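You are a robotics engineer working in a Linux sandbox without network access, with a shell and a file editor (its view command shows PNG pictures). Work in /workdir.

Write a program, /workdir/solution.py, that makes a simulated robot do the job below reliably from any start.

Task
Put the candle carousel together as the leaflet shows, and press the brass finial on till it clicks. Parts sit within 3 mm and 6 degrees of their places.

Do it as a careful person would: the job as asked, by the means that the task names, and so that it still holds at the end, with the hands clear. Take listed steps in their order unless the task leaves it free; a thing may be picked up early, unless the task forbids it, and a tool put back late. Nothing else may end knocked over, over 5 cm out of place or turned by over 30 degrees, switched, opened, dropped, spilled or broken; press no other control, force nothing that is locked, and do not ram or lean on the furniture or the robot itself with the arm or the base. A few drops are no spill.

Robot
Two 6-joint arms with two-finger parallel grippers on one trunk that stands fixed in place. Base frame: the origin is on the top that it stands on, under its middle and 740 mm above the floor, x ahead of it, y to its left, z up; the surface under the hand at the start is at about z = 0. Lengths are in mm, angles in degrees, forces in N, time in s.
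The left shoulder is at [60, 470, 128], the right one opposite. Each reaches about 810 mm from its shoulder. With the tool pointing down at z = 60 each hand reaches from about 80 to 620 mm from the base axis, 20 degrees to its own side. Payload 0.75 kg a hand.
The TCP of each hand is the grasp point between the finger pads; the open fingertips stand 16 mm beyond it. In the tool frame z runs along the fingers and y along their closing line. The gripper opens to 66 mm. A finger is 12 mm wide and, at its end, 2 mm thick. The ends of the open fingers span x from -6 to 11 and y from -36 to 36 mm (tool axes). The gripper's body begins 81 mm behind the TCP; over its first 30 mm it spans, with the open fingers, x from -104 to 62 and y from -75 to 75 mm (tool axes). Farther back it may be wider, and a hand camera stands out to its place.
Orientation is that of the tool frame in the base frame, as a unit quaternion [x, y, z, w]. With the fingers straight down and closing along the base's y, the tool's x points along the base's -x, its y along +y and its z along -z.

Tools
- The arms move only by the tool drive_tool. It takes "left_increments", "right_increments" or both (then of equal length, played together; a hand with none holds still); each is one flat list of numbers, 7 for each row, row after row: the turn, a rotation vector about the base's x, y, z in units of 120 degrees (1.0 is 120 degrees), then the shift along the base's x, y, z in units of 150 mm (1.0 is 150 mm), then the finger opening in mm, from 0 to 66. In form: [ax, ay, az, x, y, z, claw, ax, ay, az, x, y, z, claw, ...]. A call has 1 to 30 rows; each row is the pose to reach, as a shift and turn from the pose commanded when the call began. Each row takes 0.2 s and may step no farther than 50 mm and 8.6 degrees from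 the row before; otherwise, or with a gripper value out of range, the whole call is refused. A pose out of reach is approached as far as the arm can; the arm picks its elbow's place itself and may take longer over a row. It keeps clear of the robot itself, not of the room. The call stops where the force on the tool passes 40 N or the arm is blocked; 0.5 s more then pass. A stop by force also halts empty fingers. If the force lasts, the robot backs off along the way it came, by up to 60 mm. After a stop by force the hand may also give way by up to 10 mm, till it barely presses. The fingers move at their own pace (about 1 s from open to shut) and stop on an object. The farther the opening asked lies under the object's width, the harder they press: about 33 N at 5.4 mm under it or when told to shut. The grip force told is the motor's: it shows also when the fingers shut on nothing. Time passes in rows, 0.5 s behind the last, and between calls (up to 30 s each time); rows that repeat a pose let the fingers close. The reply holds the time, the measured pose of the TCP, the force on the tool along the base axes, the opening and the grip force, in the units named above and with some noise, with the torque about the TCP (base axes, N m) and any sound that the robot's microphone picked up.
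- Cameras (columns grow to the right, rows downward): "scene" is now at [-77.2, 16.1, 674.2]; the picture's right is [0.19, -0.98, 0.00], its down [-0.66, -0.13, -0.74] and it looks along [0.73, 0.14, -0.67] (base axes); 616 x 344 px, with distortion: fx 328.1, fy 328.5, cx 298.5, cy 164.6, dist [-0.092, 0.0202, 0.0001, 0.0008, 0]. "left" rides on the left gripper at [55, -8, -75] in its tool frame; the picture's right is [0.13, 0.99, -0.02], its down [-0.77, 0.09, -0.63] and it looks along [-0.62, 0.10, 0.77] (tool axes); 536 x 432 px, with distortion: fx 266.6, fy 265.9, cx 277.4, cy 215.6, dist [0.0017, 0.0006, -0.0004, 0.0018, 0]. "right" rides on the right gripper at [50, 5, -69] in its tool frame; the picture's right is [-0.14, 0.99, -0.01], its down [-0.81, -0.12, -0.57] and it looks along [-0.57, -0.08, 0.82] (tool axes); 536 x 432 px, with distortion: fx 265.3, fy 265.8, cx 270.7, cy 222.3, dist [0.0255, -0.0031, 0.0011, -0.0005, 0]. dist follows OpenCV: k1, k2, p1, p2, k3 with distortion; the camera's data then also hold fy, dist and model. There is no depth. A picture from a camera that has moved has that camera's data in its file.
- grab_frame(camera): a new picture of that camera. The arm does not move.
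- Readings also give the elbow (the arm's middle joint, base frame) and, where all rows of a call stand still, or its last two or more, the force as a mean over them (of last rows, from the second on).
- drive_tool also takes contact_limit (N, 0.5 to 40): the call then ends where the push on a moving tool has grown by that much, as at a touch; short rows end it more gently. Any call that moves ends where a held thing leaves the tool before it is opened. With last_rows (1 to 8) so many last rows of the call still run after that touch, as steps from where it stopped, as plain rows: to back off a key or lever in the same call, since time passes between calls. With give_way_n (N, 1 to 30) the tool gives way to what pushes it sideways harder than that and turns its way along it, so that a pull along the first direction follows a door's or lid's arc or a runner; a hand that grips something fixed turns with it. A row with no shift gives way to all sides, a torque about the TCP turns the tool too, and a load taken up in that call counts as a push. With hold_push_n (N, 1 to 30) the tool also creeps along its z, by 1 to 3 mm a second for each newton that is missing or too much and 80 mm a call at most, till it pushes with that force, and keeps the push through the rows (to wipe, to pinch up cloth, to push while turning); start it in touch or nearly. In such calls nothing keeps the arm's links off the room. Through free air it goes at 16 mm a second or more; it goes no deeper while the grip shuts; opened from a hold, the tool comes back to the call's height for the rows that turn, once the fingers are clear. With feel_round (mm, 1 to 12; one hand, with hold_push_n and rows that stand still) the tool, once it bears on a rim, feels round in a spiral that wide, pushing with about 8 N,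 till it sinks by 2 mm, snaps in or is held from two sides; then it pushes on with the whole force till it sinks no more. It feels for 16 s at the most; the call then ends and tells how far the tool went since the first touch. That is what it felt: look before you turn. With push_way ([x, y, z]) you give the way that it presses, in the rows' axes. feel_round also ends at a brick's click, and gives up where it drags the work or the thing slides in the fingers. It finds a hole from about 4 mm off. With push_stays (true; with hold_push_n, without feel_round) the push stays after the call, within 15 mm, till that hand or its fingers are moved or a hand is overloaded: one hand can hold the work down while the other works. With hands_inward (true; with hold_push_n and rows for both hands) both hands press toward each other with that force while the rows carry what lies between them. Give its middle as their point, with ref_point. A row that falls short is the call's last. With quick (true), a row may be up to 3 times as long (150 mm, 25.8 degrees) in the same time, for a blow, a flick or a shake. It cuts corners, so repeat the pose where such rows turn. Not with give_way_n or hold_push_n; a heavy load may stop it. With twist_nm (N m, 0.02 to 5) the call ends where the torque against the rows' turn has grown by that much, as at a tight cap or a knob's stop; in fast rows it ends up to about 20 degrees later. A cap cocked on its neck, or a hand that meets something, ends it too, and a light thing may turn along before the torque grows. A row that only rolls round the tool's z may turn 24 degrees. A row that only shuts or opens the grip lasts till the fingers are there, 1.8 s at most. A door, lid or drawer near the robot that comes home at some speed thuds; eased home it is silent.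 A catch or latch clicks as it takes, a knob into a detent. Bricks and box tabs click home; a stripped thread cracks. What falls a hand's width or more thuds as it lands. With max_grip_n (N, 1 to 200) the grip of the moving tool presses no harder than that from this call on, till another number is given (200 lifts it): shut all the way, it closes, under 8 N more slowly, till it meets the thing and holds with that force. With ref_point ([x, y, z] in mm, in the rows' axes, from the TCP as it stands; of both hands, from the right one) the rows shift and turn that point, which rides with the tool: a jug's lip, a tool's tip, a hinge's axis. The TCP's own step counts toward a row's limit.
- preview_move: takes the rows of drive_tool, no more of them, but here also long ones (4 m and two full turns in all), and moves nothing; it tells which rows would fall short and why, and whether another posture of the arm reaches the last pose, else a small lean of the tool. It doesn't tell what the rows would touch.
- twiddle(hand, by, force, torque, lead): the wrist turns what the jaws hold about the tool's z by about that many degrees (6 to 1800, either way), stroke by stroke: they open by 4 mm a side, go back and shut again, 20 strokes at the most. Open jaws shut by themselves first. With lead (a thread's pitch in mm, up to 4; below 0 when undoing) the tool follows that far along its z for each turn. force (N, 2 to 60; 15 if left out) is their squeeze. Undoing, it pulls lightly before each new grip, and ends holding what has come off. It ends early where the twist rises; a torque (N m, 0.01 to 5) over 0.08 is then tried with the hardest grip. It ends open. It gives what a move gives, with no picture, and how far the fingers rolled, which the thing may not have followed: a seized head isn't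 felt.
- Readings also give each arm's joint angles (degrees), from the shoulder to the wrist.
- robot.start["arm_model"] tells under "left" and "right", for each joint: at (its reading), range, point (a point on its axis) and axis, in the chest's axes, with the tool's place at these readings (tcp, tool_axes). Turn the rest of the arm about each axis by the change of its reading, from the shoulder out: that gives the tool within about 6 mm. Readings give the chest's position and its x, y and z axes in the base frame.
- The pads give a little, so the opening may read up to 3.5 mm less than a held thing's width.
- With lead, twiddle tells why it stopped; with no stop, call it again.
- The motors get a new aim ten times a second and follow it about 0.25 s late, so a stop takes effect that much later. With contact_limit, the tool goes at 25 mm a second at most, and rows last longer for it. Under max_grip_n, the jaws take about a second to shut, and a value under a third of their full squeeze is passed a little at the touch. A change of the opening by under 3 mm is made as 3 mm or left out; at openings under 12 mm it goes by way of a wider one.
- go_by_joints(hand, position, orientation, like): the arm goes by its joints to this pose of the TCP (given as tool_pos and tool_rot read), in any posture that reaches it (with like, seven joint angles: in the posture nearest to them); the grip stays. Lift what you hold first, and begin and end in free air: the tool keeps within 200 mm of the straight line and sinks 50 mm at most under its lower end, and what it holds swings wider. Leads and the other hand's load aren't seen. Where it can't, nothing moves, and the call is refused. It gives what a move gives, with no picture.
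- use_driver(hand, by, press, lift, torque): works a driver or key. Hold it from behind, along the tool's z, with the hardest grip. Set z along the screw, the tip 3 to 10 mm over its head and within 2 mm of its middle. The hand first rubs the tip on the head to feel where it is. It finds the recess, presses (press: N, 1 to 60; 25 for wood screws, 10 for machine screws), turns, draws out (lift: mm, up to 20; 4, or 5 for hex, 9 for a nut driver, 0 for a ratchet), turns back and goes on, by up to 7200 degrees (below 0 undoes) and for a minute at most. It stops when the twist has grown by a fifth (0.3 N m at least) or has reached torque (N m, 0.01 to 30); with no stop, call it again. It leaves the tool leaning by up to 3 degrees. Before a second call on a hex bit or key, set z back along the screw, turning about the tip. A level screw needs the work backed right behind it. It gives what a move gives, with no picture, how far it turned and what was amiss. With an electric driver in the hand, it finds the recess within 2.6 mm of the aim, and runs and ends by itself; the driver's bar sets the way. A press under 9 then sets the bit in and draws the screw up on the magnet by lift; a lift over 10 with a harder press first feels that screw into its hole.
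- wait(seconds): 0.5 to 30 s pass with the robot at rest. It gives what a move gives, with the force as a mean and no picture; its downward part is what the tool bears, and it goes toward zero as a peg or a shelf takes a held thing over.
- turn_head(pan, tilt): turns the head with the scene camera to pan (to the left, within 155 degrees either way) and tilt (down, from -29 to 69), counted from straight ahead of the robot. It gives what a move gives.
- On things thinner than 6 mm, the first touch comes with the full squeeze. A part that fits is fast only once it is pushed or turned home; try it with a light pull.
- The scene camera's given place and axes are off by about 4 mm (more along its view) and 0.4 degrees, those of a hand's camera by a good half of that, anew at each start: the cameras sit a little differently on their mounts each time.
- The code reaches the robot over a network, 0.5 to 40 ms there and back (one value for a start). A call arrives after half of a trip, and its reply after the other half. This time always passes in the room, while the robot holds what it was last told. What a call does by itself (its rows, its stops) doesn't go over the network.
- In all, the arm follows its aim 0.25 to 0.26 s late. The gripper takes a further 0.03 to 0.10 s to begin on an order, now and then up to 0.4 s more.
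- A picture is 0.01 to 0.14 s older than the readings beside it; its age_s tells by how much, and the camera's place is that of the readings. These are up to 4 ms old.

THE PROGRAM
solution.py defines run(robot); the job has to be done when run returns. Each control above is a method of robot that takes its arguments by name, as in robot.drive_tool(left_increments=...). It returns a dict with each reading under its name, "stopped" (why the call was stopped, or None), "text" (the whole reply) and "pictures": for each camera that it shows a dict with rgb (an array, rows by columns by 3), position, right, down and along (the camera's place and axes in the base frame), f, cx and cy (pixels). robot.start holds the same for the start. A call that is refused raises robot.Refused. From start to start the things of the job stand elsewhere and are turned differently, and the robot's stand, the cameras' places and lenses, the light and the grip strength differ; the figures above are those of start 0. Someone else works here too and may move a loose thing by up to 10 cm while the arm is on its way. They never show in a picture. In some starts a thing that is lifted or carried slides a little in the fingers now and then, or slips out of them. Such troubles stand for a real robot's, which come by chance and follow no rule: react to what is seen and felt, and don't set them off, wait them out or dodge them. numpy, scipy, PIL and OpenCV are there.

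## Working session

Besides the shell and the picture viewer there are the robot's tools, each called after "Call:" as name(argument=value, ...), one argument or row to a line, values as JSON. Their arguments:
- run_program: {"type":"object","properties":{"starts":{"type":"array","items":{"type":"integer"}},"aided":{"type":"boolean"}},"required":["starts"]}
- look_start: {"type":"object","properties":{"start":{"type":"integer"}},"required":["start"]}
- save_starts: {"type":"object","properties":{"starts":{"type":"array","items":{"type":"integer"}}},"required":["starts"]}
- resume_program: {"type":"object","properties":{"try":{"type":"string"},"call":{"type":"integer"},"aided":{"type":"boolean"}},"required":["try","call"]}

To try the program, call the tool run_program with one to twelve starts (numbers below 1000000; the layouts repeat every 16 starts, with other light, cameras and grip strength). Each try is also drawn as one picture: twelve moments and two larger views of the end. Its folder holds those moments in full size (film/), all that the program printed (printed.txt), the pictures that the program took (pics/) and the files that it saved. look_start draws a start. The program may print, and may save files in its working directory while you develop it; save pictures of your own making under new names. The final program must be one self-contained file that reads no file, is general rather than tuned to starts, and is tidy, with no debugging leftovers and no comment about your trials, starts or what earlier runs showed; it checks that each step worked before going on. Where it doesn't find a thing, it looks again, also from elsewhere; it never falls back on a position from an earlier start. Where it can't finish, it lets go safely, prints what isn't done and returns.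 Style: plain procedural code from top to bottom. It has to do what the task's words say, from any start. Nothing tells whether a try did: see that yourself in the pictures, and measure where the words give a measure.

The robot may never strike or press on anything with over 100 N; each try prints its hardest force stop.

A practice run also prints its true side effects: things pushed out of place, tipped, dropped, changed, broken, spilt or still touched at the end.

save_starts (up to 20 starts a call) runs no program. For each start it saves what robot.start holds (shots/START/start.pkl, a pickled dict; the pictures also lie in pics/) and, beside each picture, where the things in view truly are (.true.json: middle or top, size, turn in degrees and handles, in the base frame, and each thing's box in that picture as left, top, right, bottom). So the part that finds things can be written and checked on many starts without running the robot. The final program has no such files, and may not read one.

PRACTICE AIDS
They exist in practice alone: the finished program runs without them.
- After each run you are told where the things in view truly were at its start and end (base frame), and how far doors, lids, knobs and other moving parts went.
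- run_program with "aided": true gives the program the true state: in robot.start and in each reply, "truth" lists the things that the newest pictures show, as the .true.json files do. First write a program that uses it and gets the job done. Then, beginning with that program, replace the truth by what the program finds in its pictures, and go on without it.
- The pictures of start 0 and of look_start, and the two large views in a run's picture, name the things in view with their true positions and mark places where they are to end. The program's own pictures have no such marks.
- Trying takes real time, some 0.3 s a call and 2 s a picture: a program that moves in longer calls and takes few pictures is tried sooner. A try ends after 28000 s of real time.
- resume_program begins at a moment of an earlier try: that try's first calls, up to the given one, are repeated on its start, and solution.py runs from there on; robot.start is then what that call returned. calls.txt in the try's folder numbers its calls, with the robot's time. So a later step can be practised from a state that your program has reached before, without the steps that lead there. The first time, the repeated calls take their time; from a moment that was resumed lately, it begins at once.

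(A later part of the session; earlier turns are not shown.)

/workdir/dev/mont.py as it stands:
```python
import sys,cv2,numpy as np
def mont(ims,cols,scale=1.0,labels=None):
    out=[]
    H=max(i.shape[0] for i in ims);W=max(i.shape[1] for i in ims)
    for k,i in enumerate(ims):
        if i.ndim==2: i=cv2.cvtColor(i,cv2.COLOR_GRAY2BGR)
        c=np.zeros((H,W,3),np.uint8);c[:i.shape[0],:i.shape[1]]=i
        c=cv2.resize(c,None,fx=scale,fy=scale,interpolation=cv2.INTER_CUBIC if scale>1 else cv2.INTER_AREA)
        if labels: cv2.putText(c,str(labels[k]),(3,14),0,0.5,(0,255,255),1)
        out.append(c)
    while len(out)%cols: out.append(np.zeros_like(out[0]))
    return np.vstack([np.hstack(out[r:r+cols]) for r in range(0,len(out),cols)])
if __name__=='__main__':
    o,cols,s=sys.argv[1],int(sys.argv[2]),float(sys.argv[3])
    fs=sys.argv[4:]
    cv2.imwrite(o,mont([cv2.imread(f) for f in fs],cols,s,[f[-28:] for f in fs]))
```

View /workdir/tmp/a.png

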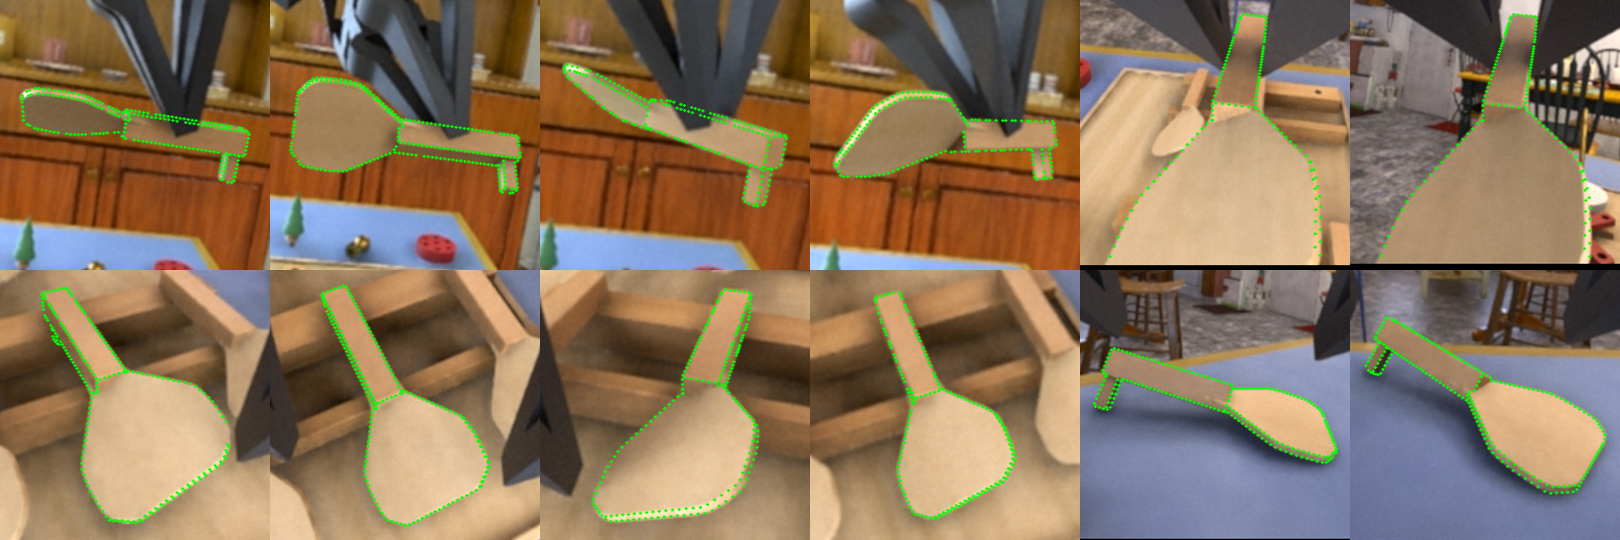

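View /workdir/tmp/b.png

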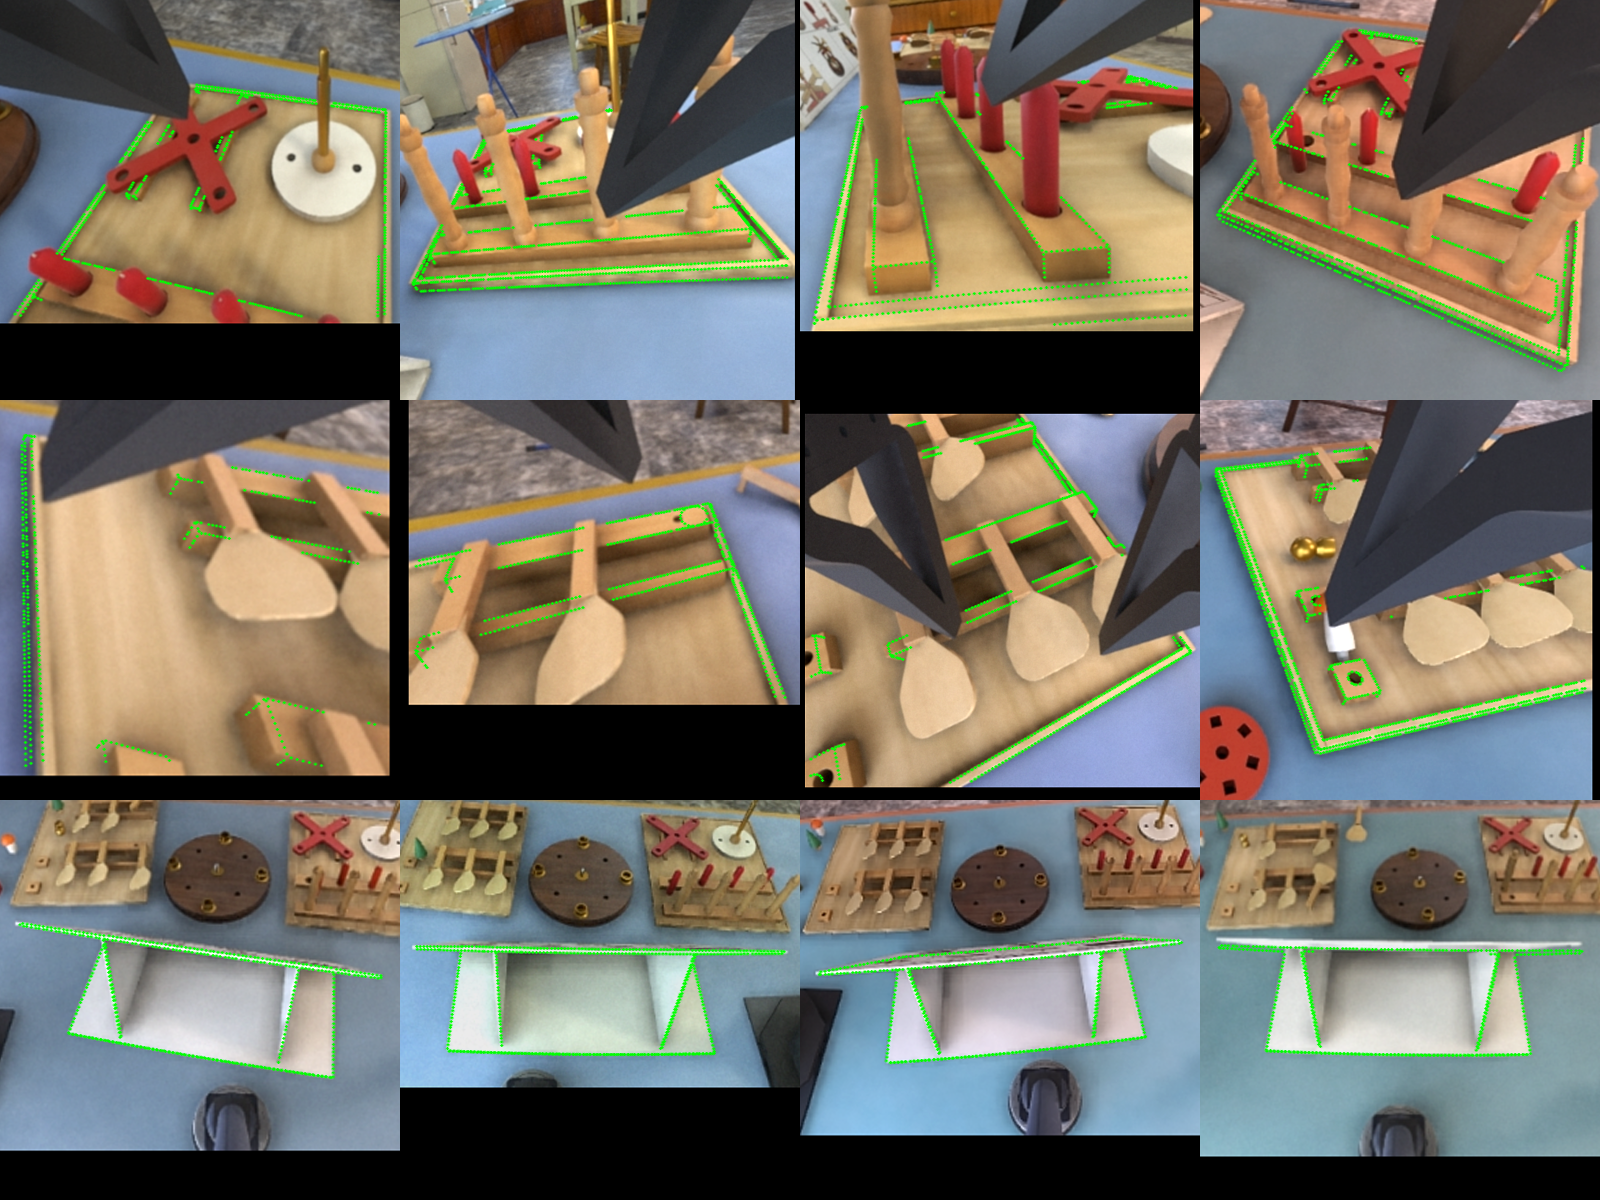

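```bash
cd /workdir && ls -la . dev dev/src && cat dev/src/10_geometry.py dev/src/20_shapes.py dev/src/30_kinematics.py
```

```text
.:
total 68
drwxr-xr-x  8 agent agent  4096 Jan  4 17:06 .
drwxr-xr-x 22 root  root   4096 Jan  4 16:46 ..
drwxr-xr-x  3 agent agent  4096 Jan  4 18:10 dev
drwxr-xr-x  2 agent agent  4096 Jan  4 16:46 pics
drwxr-xr-x 32 agent agent  4096 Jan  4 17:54 runs
drwxr-xr-x 38 agent agent  4096 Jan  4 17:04 shots
-rw-r--r--  1 agent agent 26610 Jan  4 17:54 solution.py
drwxr-xr-x  3 agent agent  4096 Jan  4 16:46 start0
drwxr-xr-x  2 agent agent  4096 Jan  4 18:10 tmp

dev:
total 112
drwxr-xr-x 3 agent agent  4096 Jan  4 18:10 .
drwxr-xr-x 8 agent agent  4096 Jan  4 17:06 ..
-rw-r--r-- 1 agent agent 10118 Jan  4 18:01 ba.py
-rw-r--r-- 1 agent agent  1659 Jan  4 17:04 base0.py
-rw-r--r-- 1 agent agent  1692 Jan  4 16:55 base1.py
-rw-r--r-- 1 agent agent  2927 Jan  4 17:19 cal.py
-rw-r--r-- 1 agent agent  2616 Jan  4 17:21 cal2.py
-rw-r--r-- 1 agent agent 10481 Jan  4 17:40 caldata.py
-rw-r--r-- 1 agent agent  4268 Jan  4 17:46 exp.py
-rw-r--r-- 1 agent agent  1250 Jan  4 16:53 k0.py
-rw-r--r-- 1 agent agent  1613 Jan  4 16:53 kin.py
-rw-r--r-- 1 agent agent  1982 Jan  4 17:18 m_base.py
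-rw-r--r-- 1 agent agent  1043 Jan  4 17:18 m_base2.py
-rw-r--r-- 1 agent agent  1519 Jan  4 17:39 m_finger.py
-rw-r--r-- 1 agent agent  4839 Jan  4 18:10 m_parts.py
-rw-r--r-- 1 agent agent  3814 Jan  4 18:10 m_trays.py
-rw-r--r-- 1 agent agent   829 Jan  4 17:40 mkcal.py
-rw-r--r-- 1 agent agent   836 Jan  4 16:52 mont.py
-rw-r--r-- 1 agent agent   902 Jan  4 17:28 plot.py
drwxr-xr-x 2 agent agent  4096 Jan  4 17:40 src
-rw-r--r-- 1 agent agent   664 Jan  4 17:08 util.py
-rw-r--r-- 1 agent agent  1208 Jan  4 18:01 vw.py

dev/src:
total 24
drwxr-xr-x 2 agent agent 4096 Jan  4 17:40 .
drwxr-xr-x 3 agent agent 4096 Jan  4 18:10 ..
-rw-r--r-- 1 agent agent 1638 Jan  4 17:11 10_geometry.py
-rw-r--r-- 1 agent agent 5368 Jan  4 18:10 20_shapes.py
-rw-r--r-- 1 agent agent 2424 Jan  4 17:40 30_kinematics.py
"""Puts the candle carousel together in the leaflet's order and presses the finial home."""
from itertools import product
from types import SimpleNamespace as Record

import cv2
import numpy as np
from scipy.spatial import ConvexHull
from scipy.spatial.transform import Rotation

# ---------------------------------------------------------------- poses

X, Y, Z = np.eye(3)
DEG = np.pi / 180
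norm = np.linalg.norm


def unit(v):
    v = np.asarray(v, float)
    return v / (norm(v, axis=-1, keepdims=True) + 1e-12)


def wrap(degrees, period=360):
    return (degrees + period / 2) % period - period / 2


def heading(v):
    return np.arctan2(v[1], v[0]) / DEG


def angle(a, b):
    return np.arccos(np.clip(unit(a) @ unit(b), -1, 1)) / DEG


def shift(v):
    T = np.eye(4)
    T[:3, 3] = v
    return T


def twist(d):
    """Pose from a shift (mm) and a rotation vector (radians)."""
    T = shift(d[:3])
    T[:3, :3] = cv2.Rodrigues(np.array(d[3:], float))[0]
    return T


def untwist(T):
    return np.r_[T[:3, 3], Rotation.from_matrix(T[:3, :3]).as_rotvec()]


def turn(axis, degrees):
    return twist([0, 0, 0, *(axis * degrees * DEG)])


def inverse(T):
    back = np.eye(4)
    back[:3, :3] = T[:3, :3].T
    back[:3, 3] = -T[:3, 3] @ T[:3, :3]
    return back


def apply(T, points):
    return np.asarray(points, float) @ T[:3, :3].T + T[:3, 3]


def adjoint(T):
    """Carries a small twist from the frame T to the frame that T is given in."""
    x, y, z = T[:3, 3]
    A = np.zeros((6, 6))
    A[:3, :3] = A[3:, 3:] = T[:3, :3]
    A[:3, 3:] = np.array([[0, -z, y], [z, 0, -x], [-y, x, 0]]) @ T[:3, :3]
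    return A


# ---------------------------------------------------------------- building blocks of shapes

OUTLINE, CREASE, INNER, HOLE = range(4)
WOOD, WALNUT, BRASS, RED, GREEN, ORANGE, WHITE, GREY = range(8)
COMPASS = unit([d for d in product((-1, 0, 1), repeat=3) if any(d)])


def edge_rows(point, along, first, second, outward, kind, colour):
    """Edge samples: place, tangent (as long as the sample), both faces' normals, outward way, kind, colour."""
    columns = [c.reshape(-1, 3) for c in np.broadcast_arrays(point, along, first, second, outward)]
    return np.hstack(columns + [np.tile([kind, colour], (len(columns[0]), 1))])


def line(a, b, first, second, outward, kind, colour):
    count = max(1, round(norm(b - a, axis=-1).max() / 2))
    return np.vstack([edge_rows(a + (b - a) * (i + 0.5) / count, (b - a) / count, first, second, outward, kind, colour)
                      for i in range(count)])


def spokes(count, phase=0.0):
    a = (np.arange(count) + phase) * 2 * np.pi / count
    return np.c_[np.cos(a), np.sin(a), 0 * a]


def lathe(profile, colour, at=(0, 0, 0)):
    """A turned piece from its (radius, height) profile, bottom to top. A piece is (edges, convex solids)."""
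    profile = np.array([(0, profile[0][1]), *profile, (0, profile[-1][1])], float)
    steps = np.diff(profile, axis=0)
    normals = unit(np.c_[steps[:, 1], -steps[:, 0]])
    edges, solids = [], []
    for (r, z), a, b in zip(profile[1:], normals, normals[1:]):
        bend = np.arctan2(a[0] * b[1] - a[1] * b[0], a @ b) / DEG
        if bend > 0 or bend < -50:
            out = spokes(max(24, round(r) * 3))
            first, second = out * a[0] + Z * a[1], out * b[0] + Z * b[1]
            kind = CREASE if bend > 50 else OUTLINE if bend > 0 else INNER
            edges.append(edge_rows(at + out * r + Z * z, np.cross(Z, out) * 2 * np.pi * r / len(out),
                                   first, second, unit(first + second), kind, colour))
    for (r0, z0), (r1, z1), n in zip(profile[1:], profile[2:], normals[1:]):
        if z1 > z0 + 0.3:
            out = spokes(120 if r0 > 20 else 32)
            first, second = (spokes(len(out), phase) * n[0] + Z * n[1] for phase in (-0.5, 0.5))
            edges.append(line(at + out * r0 + Z * z0, at + out * r1 + Z * z1, first, second, unit(first + second),
                              OUTLINE, colour))
            out = spokes(32 if r0 > 20 else 12)
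            solids.append(at + np.vstack([out * r0 + Z * z0, out * r1 + Z * z1]))
    return np.vstack(edges), solids


def loft(bottom, top, colour):
    """A convex piece between two outlines that run anticlockwise as seen from the top."""
    bottom, top = np.array(bottom, float), np.array(top, float)
    sides = unit(np.cross(np.roll(bottom, -1, 0) - bottom, top - bottom))
    up = unit(np.cross(top, np.roll(top, -1, 0)).sum(0))
    edges = []
    for i, after in enumerate(sides):
        side = sides[i - 1]
        edges += [line(top[i - 1], top[i], up, side, unit(side + up), CREASE, colour),
                  line(bottom[i - 1], bottom[i], -up, side, unit(side - up), CREASE, colour),
                  line(bottom[i], top[i], side, after, unit(side + after), CREASE if side @ after < 0.5 else OUTLINE,
                       colour)]
    return np.vstack(edges), [np.vstack([bottom, top])]


def prism(corners, low, high, colour, T=np.eye(4)):
    return loft(*(apply(T, [(x, y, z) for x, y in corners]) for z in (low, high)), colour)


def box(xs, ys, zs, colour, T=np.eye(4)):
    return prism([(xs[0], ys[0]), (xs[1], ys[0]), (xs[1], ys[1]), (xs[0], ys[1])], *zs, colour, T)


def hole(radius, at, facing=Z):
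    out = spokes(20)
    return edge_rows(at + out * radius, np.cross(Z, out) * radius * np.pi / 10, facing, facing, out, HOLE, GREY), []


def square_hole(half, T):
    corners, outward = apply(T, spokes(4, 0.5) * half * 2 ** 0.5), spokes(4) @ T[:3, :3].T
    return line(np.roll(corners, 1, 0), corners, T[:3, 2], T[:3, 2], outward, HOLE, GREY), []


def shape(*pieces):
    """Joins pieces: edge samples for the cameras, bounding planes for lines of sight and for clearances."""
    edges = np.vstack([piece[0] for piece in pieces])
    solids = [solid for piece in pieces for solid in piece[1]]
    faces = [np.vstack([unit(np.unique(ConvexHull(s).equations[:, :3].round(5) + 0.0, axis=0)), COMPASS])
             for s in solids]
    most = max(map(len, faces))
    normals = np.array([np.resize(f, (most, 3)) for f in faces])
    offsets = np.array([(s @ n.T).max(0) for s, n in zip(solids, normals)])
    centres = np.array([(s.max(0) + s.min(0)) / 2 for s in solids])
    radii = np.array([norm(s - c, axis=1).max() for s, c in zip(solids, centres)])
    for n, offset in zip(normals, offsets):
        for a, b in ((0.2, -0.02), (-0.02, 0.2)):
            edges = edges[((edges[:, :3] + a * edges[:, 6:9] + b * edges[:, 9:12]) @ n.T - offset).max(1) > 0]
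    corners = np.vstack(solids)
    middle = (corners.max(0) + corners.min(0)) / 2
    return Record(point=edges[:, :3], along=edges[:, 3:6], first=edges[:, 6:9], second=edges[:, 9:12],
                  outward=edges[:, 12:15], kind=edges[:, 15].astype(int), colour=edges[:, 16].astype(int),
                  normals=normals, offsets=offsets, centres=centres, radii=radii, corners=corners,
                  middle=middle, radius=norm(corners - middle, axis=1).max())


# ---------------------------------------------------------------- the arms' kinematics

SHOULDERS = {"left": np.array([60.0, 470, 128]), "right": np.array([60.0, -470, 128])}
UPPER_ARM, FOREARM, HAND = np.array([59.55, 0, 300]), 300.0, 199.8
JOINTS = ((0 * Z, Z), (0 * Z, Y), (UPPER_ARM, Y), (FOREARM * Z, Z), (0 * Z, Y), (HAND * Z, Z))
LOWEST, HIGHEST = np.array([-110, -70, 27, -163, -93, -163]), np.array([110, 61, 160, 163, 115, 163])


def frames(arm, joints):
    """The frames behind the six joints; the last one is the tool's. Takes any number of postures."""
    joints = np.asarray(joints, float)
    T, chain = shift(SHOULDERS[arm.name]), []
    for j, (reach, axis) in enumerate(JOINTS):
        a = joints[..., j, None, None] * DEG
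        K = np.zeros((4, 4))
        K[:3, :3] = np.cross(np.eye(3), axis)
        T = T @ (shift(reach) + np.sin(a) * K + (1 - np.cos(a)) * (K @ K))
        chain.append(T)
    return np.stack(chain, -3)


def solve(arm, tool, bend=1):
    """Joint angles for tool poses, with the wrist bent to the given side; NaN where out of reach."""
    R = tool[..., :3, :3]
    x, y, z = np.moveaxis(tool[..., :3, 3] - R[..., 2] * HAND - SHOULDERS[arm.name], -1, 0)
    upper, crank = norm(UPPER_ARM), np.arctan2(UPPER_ARM[0], UPPER_ARM[2])
    cosine = (x * x + y * y + z * z - upper ** 2 - FOREARM ** 2) / (2 * upper * FOREARM)
    elbow = np.arccos(np.where(abs(cosine) <= 1, cosine, np.nan))
    lean = np.arctan2(np.hypot(x, y), z) - np.arctan2(FOREARM * np.sin(elbow), upper + FOREARM * cosine)
    joints = np.stack([np.arctan2(y, x), lean - crank, elbow + crank, 0 * x, 0 * x, 0 * x], -1) / DEG
    M = frames(arm, joints)[..., 2, :3, :3].swapaxes(-1, -2) @ R
    joints[..., 3] = np.arctan2(bend * M[..., 1, 2], bend * M[..., 0, 2]) / DEG
    joints[..., 4] = bend * np.arccos(np.clip(M[..., 2, 2], -1, 1)) / DEG
    joints[..., 5] = np.arctan2(bend * M[..., 2, 1], -bend * M[..., 2, 0]) / DEG
    return joints


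def leeway(joints):
    """How far postures are from the joints' ends and from a straight wrist, in degrees."""
    room = np.minimum(np.minimum(joints - LOWEST, HIGHEST - joints).min(-1), abs(joints[..., 4]) - 12)
    return np.nan_to_num(room, nan=-99)


def pointing(course, tilt, roll=0):
    """Tool orientation: tilted from straight down toward the course, then rolled about the fingers."""
    return turn(Z, course) @ turn(Y, 180 - tilt) @ turn(Z, roll)
```

```bash
cd /workdir && cat dev/ba.py dev/exp.py dev/util.py
```

```text
# shape bundle adjustment tools (dev only)
import sys; sys.path.insert(0,'/workdir/dev')
from util import *
for f in ('10_geometry','20_shapes'): exec(open(f'/workdir/dev/src/{f}.py').read())
SC=np.array([0.9702, 1.0955, 1.0056, 1.0739, 1.0433, 1.0585, 1.0462, 1.0195, 0.9737, 1.0246, 0.9927, 1.0282, 1.0179, 0.9927, 1.023, 0.9702])*.9535
def camT(c):
    T=shift(c['position']); T[:3,:3]=Rotation.from_matrix(np.array([c['right'],c['down'],c['along']]).T).as_matrix(); return T
def project(c,Q):
    z=np.maximum(Q[...,2],1e-3); x,y=np.clip(Q[...,0]/z,-2,2),np.clip(Q[...,1]/z,-2,2); k1,k2,p1,p2,k3=c['dist']; r=x*x+y*y; g=1+k1*r+k2*r*r
    return np.stack([c['f']*(x*g+2*p1*x*y+p2*(r+2*x*x))+c['cx'],c['fy']*(y*g+p1*(r+2*y*y)+2*p2*x*y)+c['cy']],-1)
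def ray(c,uv):
    K=np.array([[c['f'],0,c['cx']],[0,c['fy'],c['cy']],[0,0,1]])
    p=cv2.undistortPoints(np.array(uv,float).reshape(-1,1,2),K,np.array(c['dist'],float))[:,0]
    return np.c_[p,np.ones(len(p))]
def blocked(sh,eye,pts,margin):
    d=pts-eye; L=norm(d,axis=1); u=d/L[:,None]; c=sh.centres-eye
    t=u@c.T; near=((c*c).sum(1)-t*t<(sh.radii+abs(margin))**2)&(t-sh.radii-margin<L[:,None])
    i,j=np.nonzero(near)
    a=(sh.offsets+margin-sh.normals@eye)[j]; b=np.einsum('kpc,kc->kp',sh.normals[j],d[i])
    r=a/np.where(abs(b)<1e-9,1e-9,b)
    hit=np.where(b<0,r,0).max(1,initial=0)<np.where(b>=0,r,1).min(1,initial=1)
    out=np.zeros(len(pts),bool); out[i[hit]]=True; return out
def visible(c,sh,T,occ=(),spacing=3):
    "T: object(units) -> camera(units)"
    eye=inverse(T)[:3,3]; v=unit(eye-sh.point); a=(v*sh.first).sum(1); b=(v*sh.second).sum(1)
    sil=((a>0)!=(b>0))&(sh.kind<=CREASE)
    I=np.nonzero(sil|((np.minimum(a,b)>0.1)&(sh.kind>OUTLINE)))[0]
    Q=apply(T,sh.point[I]); uv=project(c,Q); H,W=c['rgb'].shape[:2]
    k=(Q[:,2]>10)&(uv[:,0]>5)&(uv[:,0]<W-6)&(uv[:,1]>5)&(uv[:,1]<H-6); I,Q,uv=I[k],Q[k],uv[k]
    l=norm(project(c,Q+sh.along[I]@T[:3,:3].T*.1)-uv,axis=1)*10
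    k=np.diff(np.floor(np.r_[0,np.cumsum(np.minimum(l/spacing,1))]+1e-6))>0; I=I[k]
    I=I[~blocked(sh,eye,sh.point[I]+.15*(sh.first[I]+sh.second[I]),0)]
    for s2,T2 in occ:
        M=inverse(T2); I=I[~blocked(s2,M[:3,3],apply(M@T,sh.point[I]+.15*(sh.first[I]+sh.second[I])),0)]
    if 'mask' in c and len(I):
        uv=project(c,apply(T,sh.point[I])).round().astype(int); I=I[~c['mask'][uv[:,1],uv[:,0]]]
    return I,sil[I]
def sample(img,uv):
    uv=uv.astype(np.float32); return cv2.remap(img,uv[...,0],uv[...,1],cv2.INTER_CUBIC,borderMode=cv2.BORDER_REPLICATE)
import os; GAMMA=float(os.environ.get('GA',2.2))
OPP=np.array([[1/3,1/3,1/3],[.8,-.8,0],[.45,.45,-.9]],np.float32)
def measure(c,sh,T,I,L):
    if 'opp' not in c: c['opp']=cv2.GaussianBlur((c['rgb'].astype(np.float32)/255)**GAMMA,(0,0),.6)@OPP.T
    R=T[:3,:3]; Q=apply(T,sh.point[I]); uv=project(c,Q)
    D=np.stack([(project(c,Q+e*.01)-uv)*100 for e in np.eye(3)],-1)@R
    t=unit(np.einsum('nij,nj->ni',D,sh.along[I])); n=np.c_[t[:,1],-t[:,0]]
    n*=np.sign(np.einsum('ni,nij,nj->n',n,D,sh.outward[I])+1e-9)[:,None]
    s=np.arange(-L-1,L+1.01,.5)
    pr=sum(sample(c['opp'],uv[:,None]+n[:,None]*s[None,:,None]+t[:,None]*k) for k in(-1.2,0,1.2))/3
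    g=pr[:,2:]-pr[:,:-2]; m=norm(g,axis=2); s=s[1:-1]
    m=np.where((sh.kind[I]==HOLE)[:,None]&(g[...,0]<0),m*.4,m)
    rel=m/(np.maximum(pr[:,1:-1,0],0)+.1**GAMMA*GAMMA**2)/GAMMA
    pk=(m[:,1:-1]>=m[:,:-2])&(m[:,1:-1]>m[:,2:])
    sc=pk*(rel/(rel+.05))[:,1:-1]*np.exp(-.5*(s[1:-1]/L)**2*1.5)
    j=sc.argmax(1)+1; r=np.arange(len(I)); a,b,cc=m[r,j-1],m[r,j],m[r,j+1]
    off=s[j]+.25*np.clip((a-cc)/np.minimum(a-2*b+cc,-1e-6),-1,1)
    w=sc.max(1)>0; st=rel[r,j]; w=w*st**2/(st**2+.035**2)
    G=np.einsum('ni,nij->nj',n,D)
    return off,w,G,np.c_[G,np.cross(sh.point[I],G)],uv,n
def maps(c,sig):
    key=('m',sig)
    if key not in c:
        o=cv2.GaussianBlur(c['rgb'].astype(np.float32),(0,0),.7)@OPP.T
        gx=cv2.Sobel(o,-1,1,0,scale=1/8)/(o[...,:1]+25); gy=cv2.Sobel(o,-1,0,1,scale=1/8)/(o[...,:1]+25)
        xx,yy,xy=(gx*gx).sum(2),(gy*gy).sum(2),(gx*gy).sum(2)
        f=np.dstack([xx-yy,2*xy])/(xx+yy+.04**2)[...,None]
        c[key]=cv2.GaussianBlur(f,(0,0),sig)
    return c[key]
def coarse(c,sh,T,S,I,rng=np.random.default_rng(0),N=600):
    I=I[np.linspace(0,len(I)-1,min(len(I),200)).astype(int)]
    R=T[:3,:3]; Q=apply(T,sh.point[I]); uv=project(c,Q)
    D=np.stack([(project(c,Q+e*.01)-uv)*100 for e in np.eye(3)],-1)@R
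    t=unit(np.einsum('nij,nj->ni',D,sh.along[I])); o=np.c_[t[:,1]**2-t[:,0]**2,-2*t[:,0]*t[:,1]]
    J=np.concatenate([D,np.cross(sh.point[I][:,None],D)],2)@np.linalg.cholesky(S+1e-12*np.eye(6))
    ev,V=np.linalg.eigh(np.einsum('nij,nik->jk',J,J)/len(I)); px=np.sqrt(np.maximum(ev,1e-9)); J=J@V
    z=rng.normal(size=(N*5,6))
    for sig in (4,4,3,3,2,2,1.2,1.2,.8):
        U=(uv+np.einsum('nij,kj->kni',J,z)).astype(np.float32)
        sc=(cv2.remap(maps(c,sig),U[...,0],U[...,1],cv2.INTER_LINEAR)*o).sum(2).mean(1)*max(1,sig/1.5)-.002*(z*z).sum(1)
        top=z[np.argsort(-sc)[:20]]
        z=np.vstack([top,np.repeat(top,N//20,0)+rng.normal(size=(N,6))*np.minimum(.5,.5*sig/px)])
    return T@twist(np.linalg.cholesky(S+1e-12*np.eye(6))@V@top[0])
def prior(T,ct,cr,ot=.5,orr=.3):
    A=adjoint(inverse(T)); return A@np.diag(np.r_[[ct]*3,[cr*DEG]*3]**2)@A.T+np.diag(np.r_[np.ones(3)*ot,np.ones(3)*orr*DEG]**2)
def fit(c,sh,T,S,occ=(),Ls=(4,3,3,2,2),co=True):
    T0=T; I,_=visible(c,sh,T,occ)
    if len(I)<12: return T,0,0
    if co: T=coarse(c,sh,T,S,I)
    Si=np.linalg.inv(S)
    for L in Ls:
        I,_=visible(c,sh,T,occ)
        if len(I)<12: return T0,0,0
        off,w,G,J,uv,n=measure(c,sh,T,I,L); d=np.zeros(6); e=untwist(inverse(T0)@T)
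        for _ in range(4):
            ww=w/(1+((off-J@d)/(L*.25))**2); d=np.linalg.solve(J.T@(J*ww[:,None])+Si,J.T@(ww*off)-Si@e)
        T=T@twist(d)
    return T,(w*(abs(off-J@d)<.8)).mean(),len(I)
def shape_step(make,par,obs,free,L=2,sig=1.0,poseprior=None):
    "obs: list of dict(c,T,occ,[T0,S]); updates par in place"
    sh=make(par); dP={}
    for k in free:
        for eps in (1e-4,-1e-4,3e-5):
            p=dict(par); p[k]+=eps; s2=make(p)
            if s2.point.shape==sh.point.shape and abs(s2.point-sh.point).max()<.05: dP[k]=(s2.point-sh.point)/eps; break
        else: print('no deriv',k)
    keys=list(dP); K=len(keys); Hs=np.eye(K)/sig**2; gs=np.zeros(K); back=[]; rs=[]
    for o in obs:
        I,_=visible(o['c'],sh,o['T'],o.get('occ',()))
        if len(I)<12: continue
        off,w,G,J,uv,n=measure(o['c'],sh,o['T'],I,L); w=w/(1+(off/(L*.35))**2)
        B=np.stack([(dP[k][I]*G).sum(1) for k in keys],1)
        Si=np.linalg.inv(o['S']); e=untwist(inverse(o['T0'])@o['T'])
        Hp=np.linalg.inv(J.T@(J*w[:,None])+Si); gp=J.T@(w*off)-Si@e; C=J.T@(B*w[:,None])
        Hs+=B.T@(B*w[:,None])-C.T@Hp@C; gs+=B.T@(w*off)-C.T@Hp@gp; back.append((o,Hp,gp,C)); rs.append(np.sqrt((w*off**2).sum()/w.sum()))
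    d=np.linalg.solve(Hs,gs)
    for k,v in zip(keys,d): par[k]+=v
    for o,Hp,gp,C in back: o['T']=o['T']@twist(Hp@(gp-C@d))
    return np.mean(rs),dict(zip(keys,np.sqrt(np.diag(np.linalg.inv(Hs)))))
def overlay(c,items,size=480,crop=True,pad=12,dots=True):
    uvs=[project(c,apply(T,sh.point[visible(c,sh,T,occ,2.5)[0]])) for sh,T,occ in items]
    H,W=c['rgb'].shape[:2]
    if crop and len(uvs[0]): lo=uvs[0].min(0)-pad; hi=uvs[0].max(0)+pad
    else: lo=np.zeros(2); hi=np.array([W,H])
    k=size/(hi-lo).max(); mid=(lo+hi)/2
    if W<600: k=-k
    M=np.array([[k,0,size/2-k*mid[0]],[0,k,size/2-k*mid[1]]])
    im=cv2.warpAffine(np.ascontiguousarray(c['rgb'][...,::-1]),M,(size,size),flags=cv2.INTER_CUBIC)
    im=np.clip(im*(235/max(np.percentile(im,99),60)),0,255).astype(np.uint8)
    if dots:
        for uv in uvs:
            for p in uv: cv2.circle(im,tuple(((M@np.r_[p,1])*16).round().astype(int).tolist()),14,(0,255,0),-1,cv2.LINE_AA,4)
    return im
def grid(c,T,o,ex,ey,xr,yr,k,step=10):
    "rectify onto plane o+ex*a+ey*b (object units), a to the right, b up"
    a,b=np.meshgrid(np.arange(xr[0],xr[1],1/k),np.arange(yr[1],yr[0],-1/k))
    im=sample(np.ascontiguousarray(c['rgb'][...,::-1]),project(c,apply(T,np.array(o)+a[...,None]*ex+b[...,None]*ey)))
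    im=np.clip(im*(235/max(np.percentile(im,99),60)),0,255).astype(np.uint8); ov=im.copy()
    for v in np.arange(np.ceil(xr[0]/step)*step,xr[1],step): cv2.line(ov,(int(round((v-xr[0])*k)),0),(int(round((v-xr[0])*k)),9999),(255,255,0),1)
    for v in np.arange(np.ceil(yr[0]/step)*step,yr[1],step): cv2.line(ov,(0,int(round((yr[1]-v)*k))),(9999,int(round((yr[1]-v)*k))),(255,255,0),1)
    im=cv2.addWeighted(im,.75,ov,.25,0); st=step*(1 if step*k>=28 else 2)
    for v in np.arange(np.ceil(xr[0]/st)*st,xr[1],st): cv2.putText(im,'%d'%v,(int((v-xr[0])*k),10),0,.35,(255,255,255),1)
    for v in np.arange(np.ceil(yr[0]/st)*st,yr[1],st): cv2.putText(im,'%d'%v,(0,int((yr[1]-v)*k)),0,.35,(255,255,255),1)
    return im
def side(c,T,xr,yr,k,step=5):
    e=inverse(T)[:3,3]; return grid(c,T,(0,0,0),unit(np.cross(Z,e)),Z,xr,yr,k,step)
def fingermasks(log):
    for h in ('left','right'):
        cs=[e[2] for e in log if e[1]==h and e[3].get(h+'_finger_gap',66)>64]
        if len(cs)<4: continue
        A=np.array([c['rgb'] for c in cs],np.float32); A=np.array([cv2.GaussianBlur(a,(0,0),1) for a in A])
        m=(np.sort(A.max(3),0)[-2]<100)&((A.max(3)-A.min(3)).max(0)<36)
        m=cv2.morphologyEx(m.astype(np.uint8),cv2.MORPH_OPEN,np.ones((5,5)))
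        n,lab,st,_=cv2.connectedComponentsWithStats(m); out=np.zeros_like(m)
        for i in np.argsort(-st[1:,4])[:2]+1: cv2.fillConvexPoly(out,cv2.convexHull(np.argwhere(lab==i)[:,::-1].astype(np.int32)),1)
        if out.mean()>.55: out=m
        out=cv2.dilate(out,np.ones((9,9)))>0
        for c in cs: c['mask']=out
def truthT(t,mid,s):
    T=turn(Z,t['yaw']); T[:3,3]=np.array(t['centre'])/s; return T@shift(-np.array(mid))
def camU(c,s):
    T=camT(c); T[:3,3]/=s; return T
def lite(c): return {k:v for k,v in c.items() if isinstance(k,str) and k!='opp'}
def show(par,sd=None): print(', '.join(f'{k}={v:.2f}'+(f'~{sd[k]:.2f}' if sd and sd.get(k,0)>.1 else '') for k,v in par.items()))
# experiment layer with hard-coded calibration
import pickle
np.set_printoptions(precision=2,suppress=True,linewidth=200)
PLAY=np.array([.2,1.15,.42,.2,.22,.2])
LOGF=open('log.txt','w'); LOG=[]
def P(*a): print(*a,file=LOGF,flush=True)
W=Record()
def setup(robot):
    W.robot=robot; z=round(robot.start['left_tool_pos'][0]); W.s=s=STARTX[z]; W.sc=SCS[s]; W.arms=[]
    for h in SHOULDERS:
        sg=np.array([1,1,1,1,1,1.]) if h=='right' else np.array([-1,1,1,-1,1,-1.])
        W.arms.append(Record(name=h,sg=sg,off=np.array(OFFS[s,h])*sg,M=np.array(MOUNT[s,h]),side=np.zeros(6),claw=66,q=None))
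    read(robot.start)
    for a in W.arms: a.aim=a.q.copy()
    return W.arms
def read(r):
    W.r=r
    for a in W.arms:
        h=a.name; T=shift(r[h+'_tool_pos']); T[:3,:3]=Rotation.from_quat(r[h+'_tool_rot']).as_matrix()
        q=np.delete(r[h+'_joint angles'],2)*a.sg; a.q=solve(a,T,np.sign(q[4]) or 1) if abs(q[4])>8 else q; a.gap=r[h+'_finger_gap']; a.F=np.array(r.get(h+'_mean force',r[h+'_contact_force']))
    ex=[l for l in r['text'].split('\n') if not l.startswith(('left_','right_','chest','head','t:')) and 'allow a turn' not in l and not l.startswith('stop')]
    if ex or r.get('stopped'): P('   !!',r.get('stopped'),ex)
def tool(a): return frames(a,a.q+a.off)[-1]
def goq(a,q):
    q0=a.q; aim=q-a.off; T=frames(a,aim)[-1]; t0=W.r['t']
    read(W.robot.go_by_joints(hand=a.name,position=T[:3,3].tolist(),orientation=Rotation.from_matrix(T[:3,:3]).as_quat().tolist(),like=np.insert(aim*a.sg,2,0).tolist()))
    a.aim=aim; a.side=np.sign(a.q-q0); LOG.append(('go',a.name,None,slim(W.r),dict(q0=q0,aim=aim,q=a.q,dt=W.r['t']-t0)))
def best(a,T):
    c=[solve(a,T,b) for b in (1,-1)]; c=[q for q in c if leeway(q)>0]
    return min(c,key=lambda q:abs(q[3])+.3*abs(q[5])) if c else None
def go(a,T):
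    q=best(a,T)
    if q is None: P('unreach',T[:3,3],solve(a,T)); return False
    try: goq(a,q)
    except W.robot.Refused as e: P('refused',e); return False
    return True
def slim(r): return {k:v for k,v in r.items() if k not in('pictures','text')}
def play(a,aims,**kw):
    T0=frames(a,a.aim)[-1]; rows=[]
    for T in frames(a,aims)[:,-1]: rows+=[*(Rotation.from_matrix(T[:3,:3]@T0[:3,:3].T).as_rotvec()/DEG/120),*((T[:3,3]-T0[:3,3])/150),a.claw]
    q0,aim0=a.q,a.aim; read(W.robot.drive_tool(**{a.name+'_increments':[float(v) for v in rows]},**kw)); a.aim=aims[-1]
    LOG.append(('play',a.name,None,slim(W.r),dict(q0=q0,aim0=aim0,aim=a.aim,q=a.q)))
def glide(a,goal,step=4,tag=''):
    T=tool(a); d=untwist(inverse(T)@goal); n=int(min(26,max(norm(d[:3])/step,norm(d[3:])/DEG/3)))+1
    Q=solve(a,np.array([T@twist(d*i/n) for i in range(n+1)]),np.sign(a.q[4]))-a.off
    aims=[]; side=a.side; q0=a.q; aim0=a.aim
    for i in range(1,n+1):
        dq=Q[i]-Q[i-1]; side=np.where(abs(dq)*n>.03,np.sign(dq),side)
        if i==1: aims.append(a.aim+PLAY*(side-a.side)*.8)
        aims.append(a.aim+Q[i]-Q[0]+PLAY*(side-a.side))
    play(a,np.array(aims+[aims[-1]])); a.side=side
    e=untwist(inverse(goal)@tool(a)); P(' ',tag,a.name,'err',tool(a)[:3,3]-goal[:3,3],e[3:]/DEG,'F',a.F,'gap',a.gap)
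    return tool(a)[:3,3]-goal[:3,3]
def settle(a,goal,n=4,tol=.7):
    for i in range(n):
        if norm(glide(a,goal,tag='settle')*[1,1,.5])<tol: break
def claw(a,w,**kw):
    a.claw=w; play(a,np.array([a.aim]*3),**kw); P('  claw',w,a.gap,W.r[a.name+'_gripper_force'])
def shot(a,name,**info):
    r=W.robot.grab_frame(camera=a.name); c=r['pictures'][a.name]; c['W']=tool(a)@a.M; c['tools']={b.name:tool(b) for b in W.arms}; c['truth']=r.get('truth'); c.update(info)
    LOG.append((name,a.name,c,slim(W.r),None)); return c
def look(a,pos,target,minz=40):
    al=unit(np.array(target)-pos); r=unit(np.cross(al,Z+1e-3*X)); C=shift(pos); C[:3,:3]=np.array([r,np.cross(al,r),al]).T; B=None
    for roll in range(0,360,10):
        T=C@turn(Z,roll)@inverse(a.M); q=best(a,T)
        if q is None or apply(T,[[0,36,16],[0,-36,16],[-115,30,-98],[-115,-30,-98],[62,75,-81],[62,-75,-81],[0,0,-200]])[:,2].min()<minz: continue
        sc=min(leeway(q),15)-abs(q[3])*.1-abs(q[5])*.02-T[2,2]*20
        if B is None or sc>B[0]: B=(sc,T)
    if B is None: P('no view',pos,target); return False
    return go(a,B[1])
def save(): pickle.dump(LOG,open('log.pkl','wb'))
import glob,pickle,numpy as np,cv2,sys
sys.path.insert(0,'/workdir/dev')
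from mont import mont
def survey(s): return pickle.load(open(glob.glob(f'/workdir/runs/00[78]_start{s}/log.pkl')[0],'rb'))
def proj(c,P):
    R=np.array([c['right'],c['down'],c['along']]); Q=(P-c['position'])@R.T
    x,y=Q[...,0]/Q[...,2],Q[...,1]/Q[...,2]; k1,k2,p1,p2,k3=c['dist']; r=x*x+y*y; g=1+k1*r+k2*r*r
    uv=np.stack([c['f']*(x*g+2*p1*x*y+p2*(r+2*x*x))+c['cx'],c['fy']*(y*g+p1*(r+2*y*y)+2*p2*x*y)+c['cy']],-1)
    uv[(Q[...,2]<1)|(r>3)]=-100
    return uv
def warp(c,P):
    uv=proj(c,P).astype(np.float32); return cv2.remap(c['rgb'][...,::-1],uv[...,0],uv[...,1],cv2.INTER_CUBIC)
```

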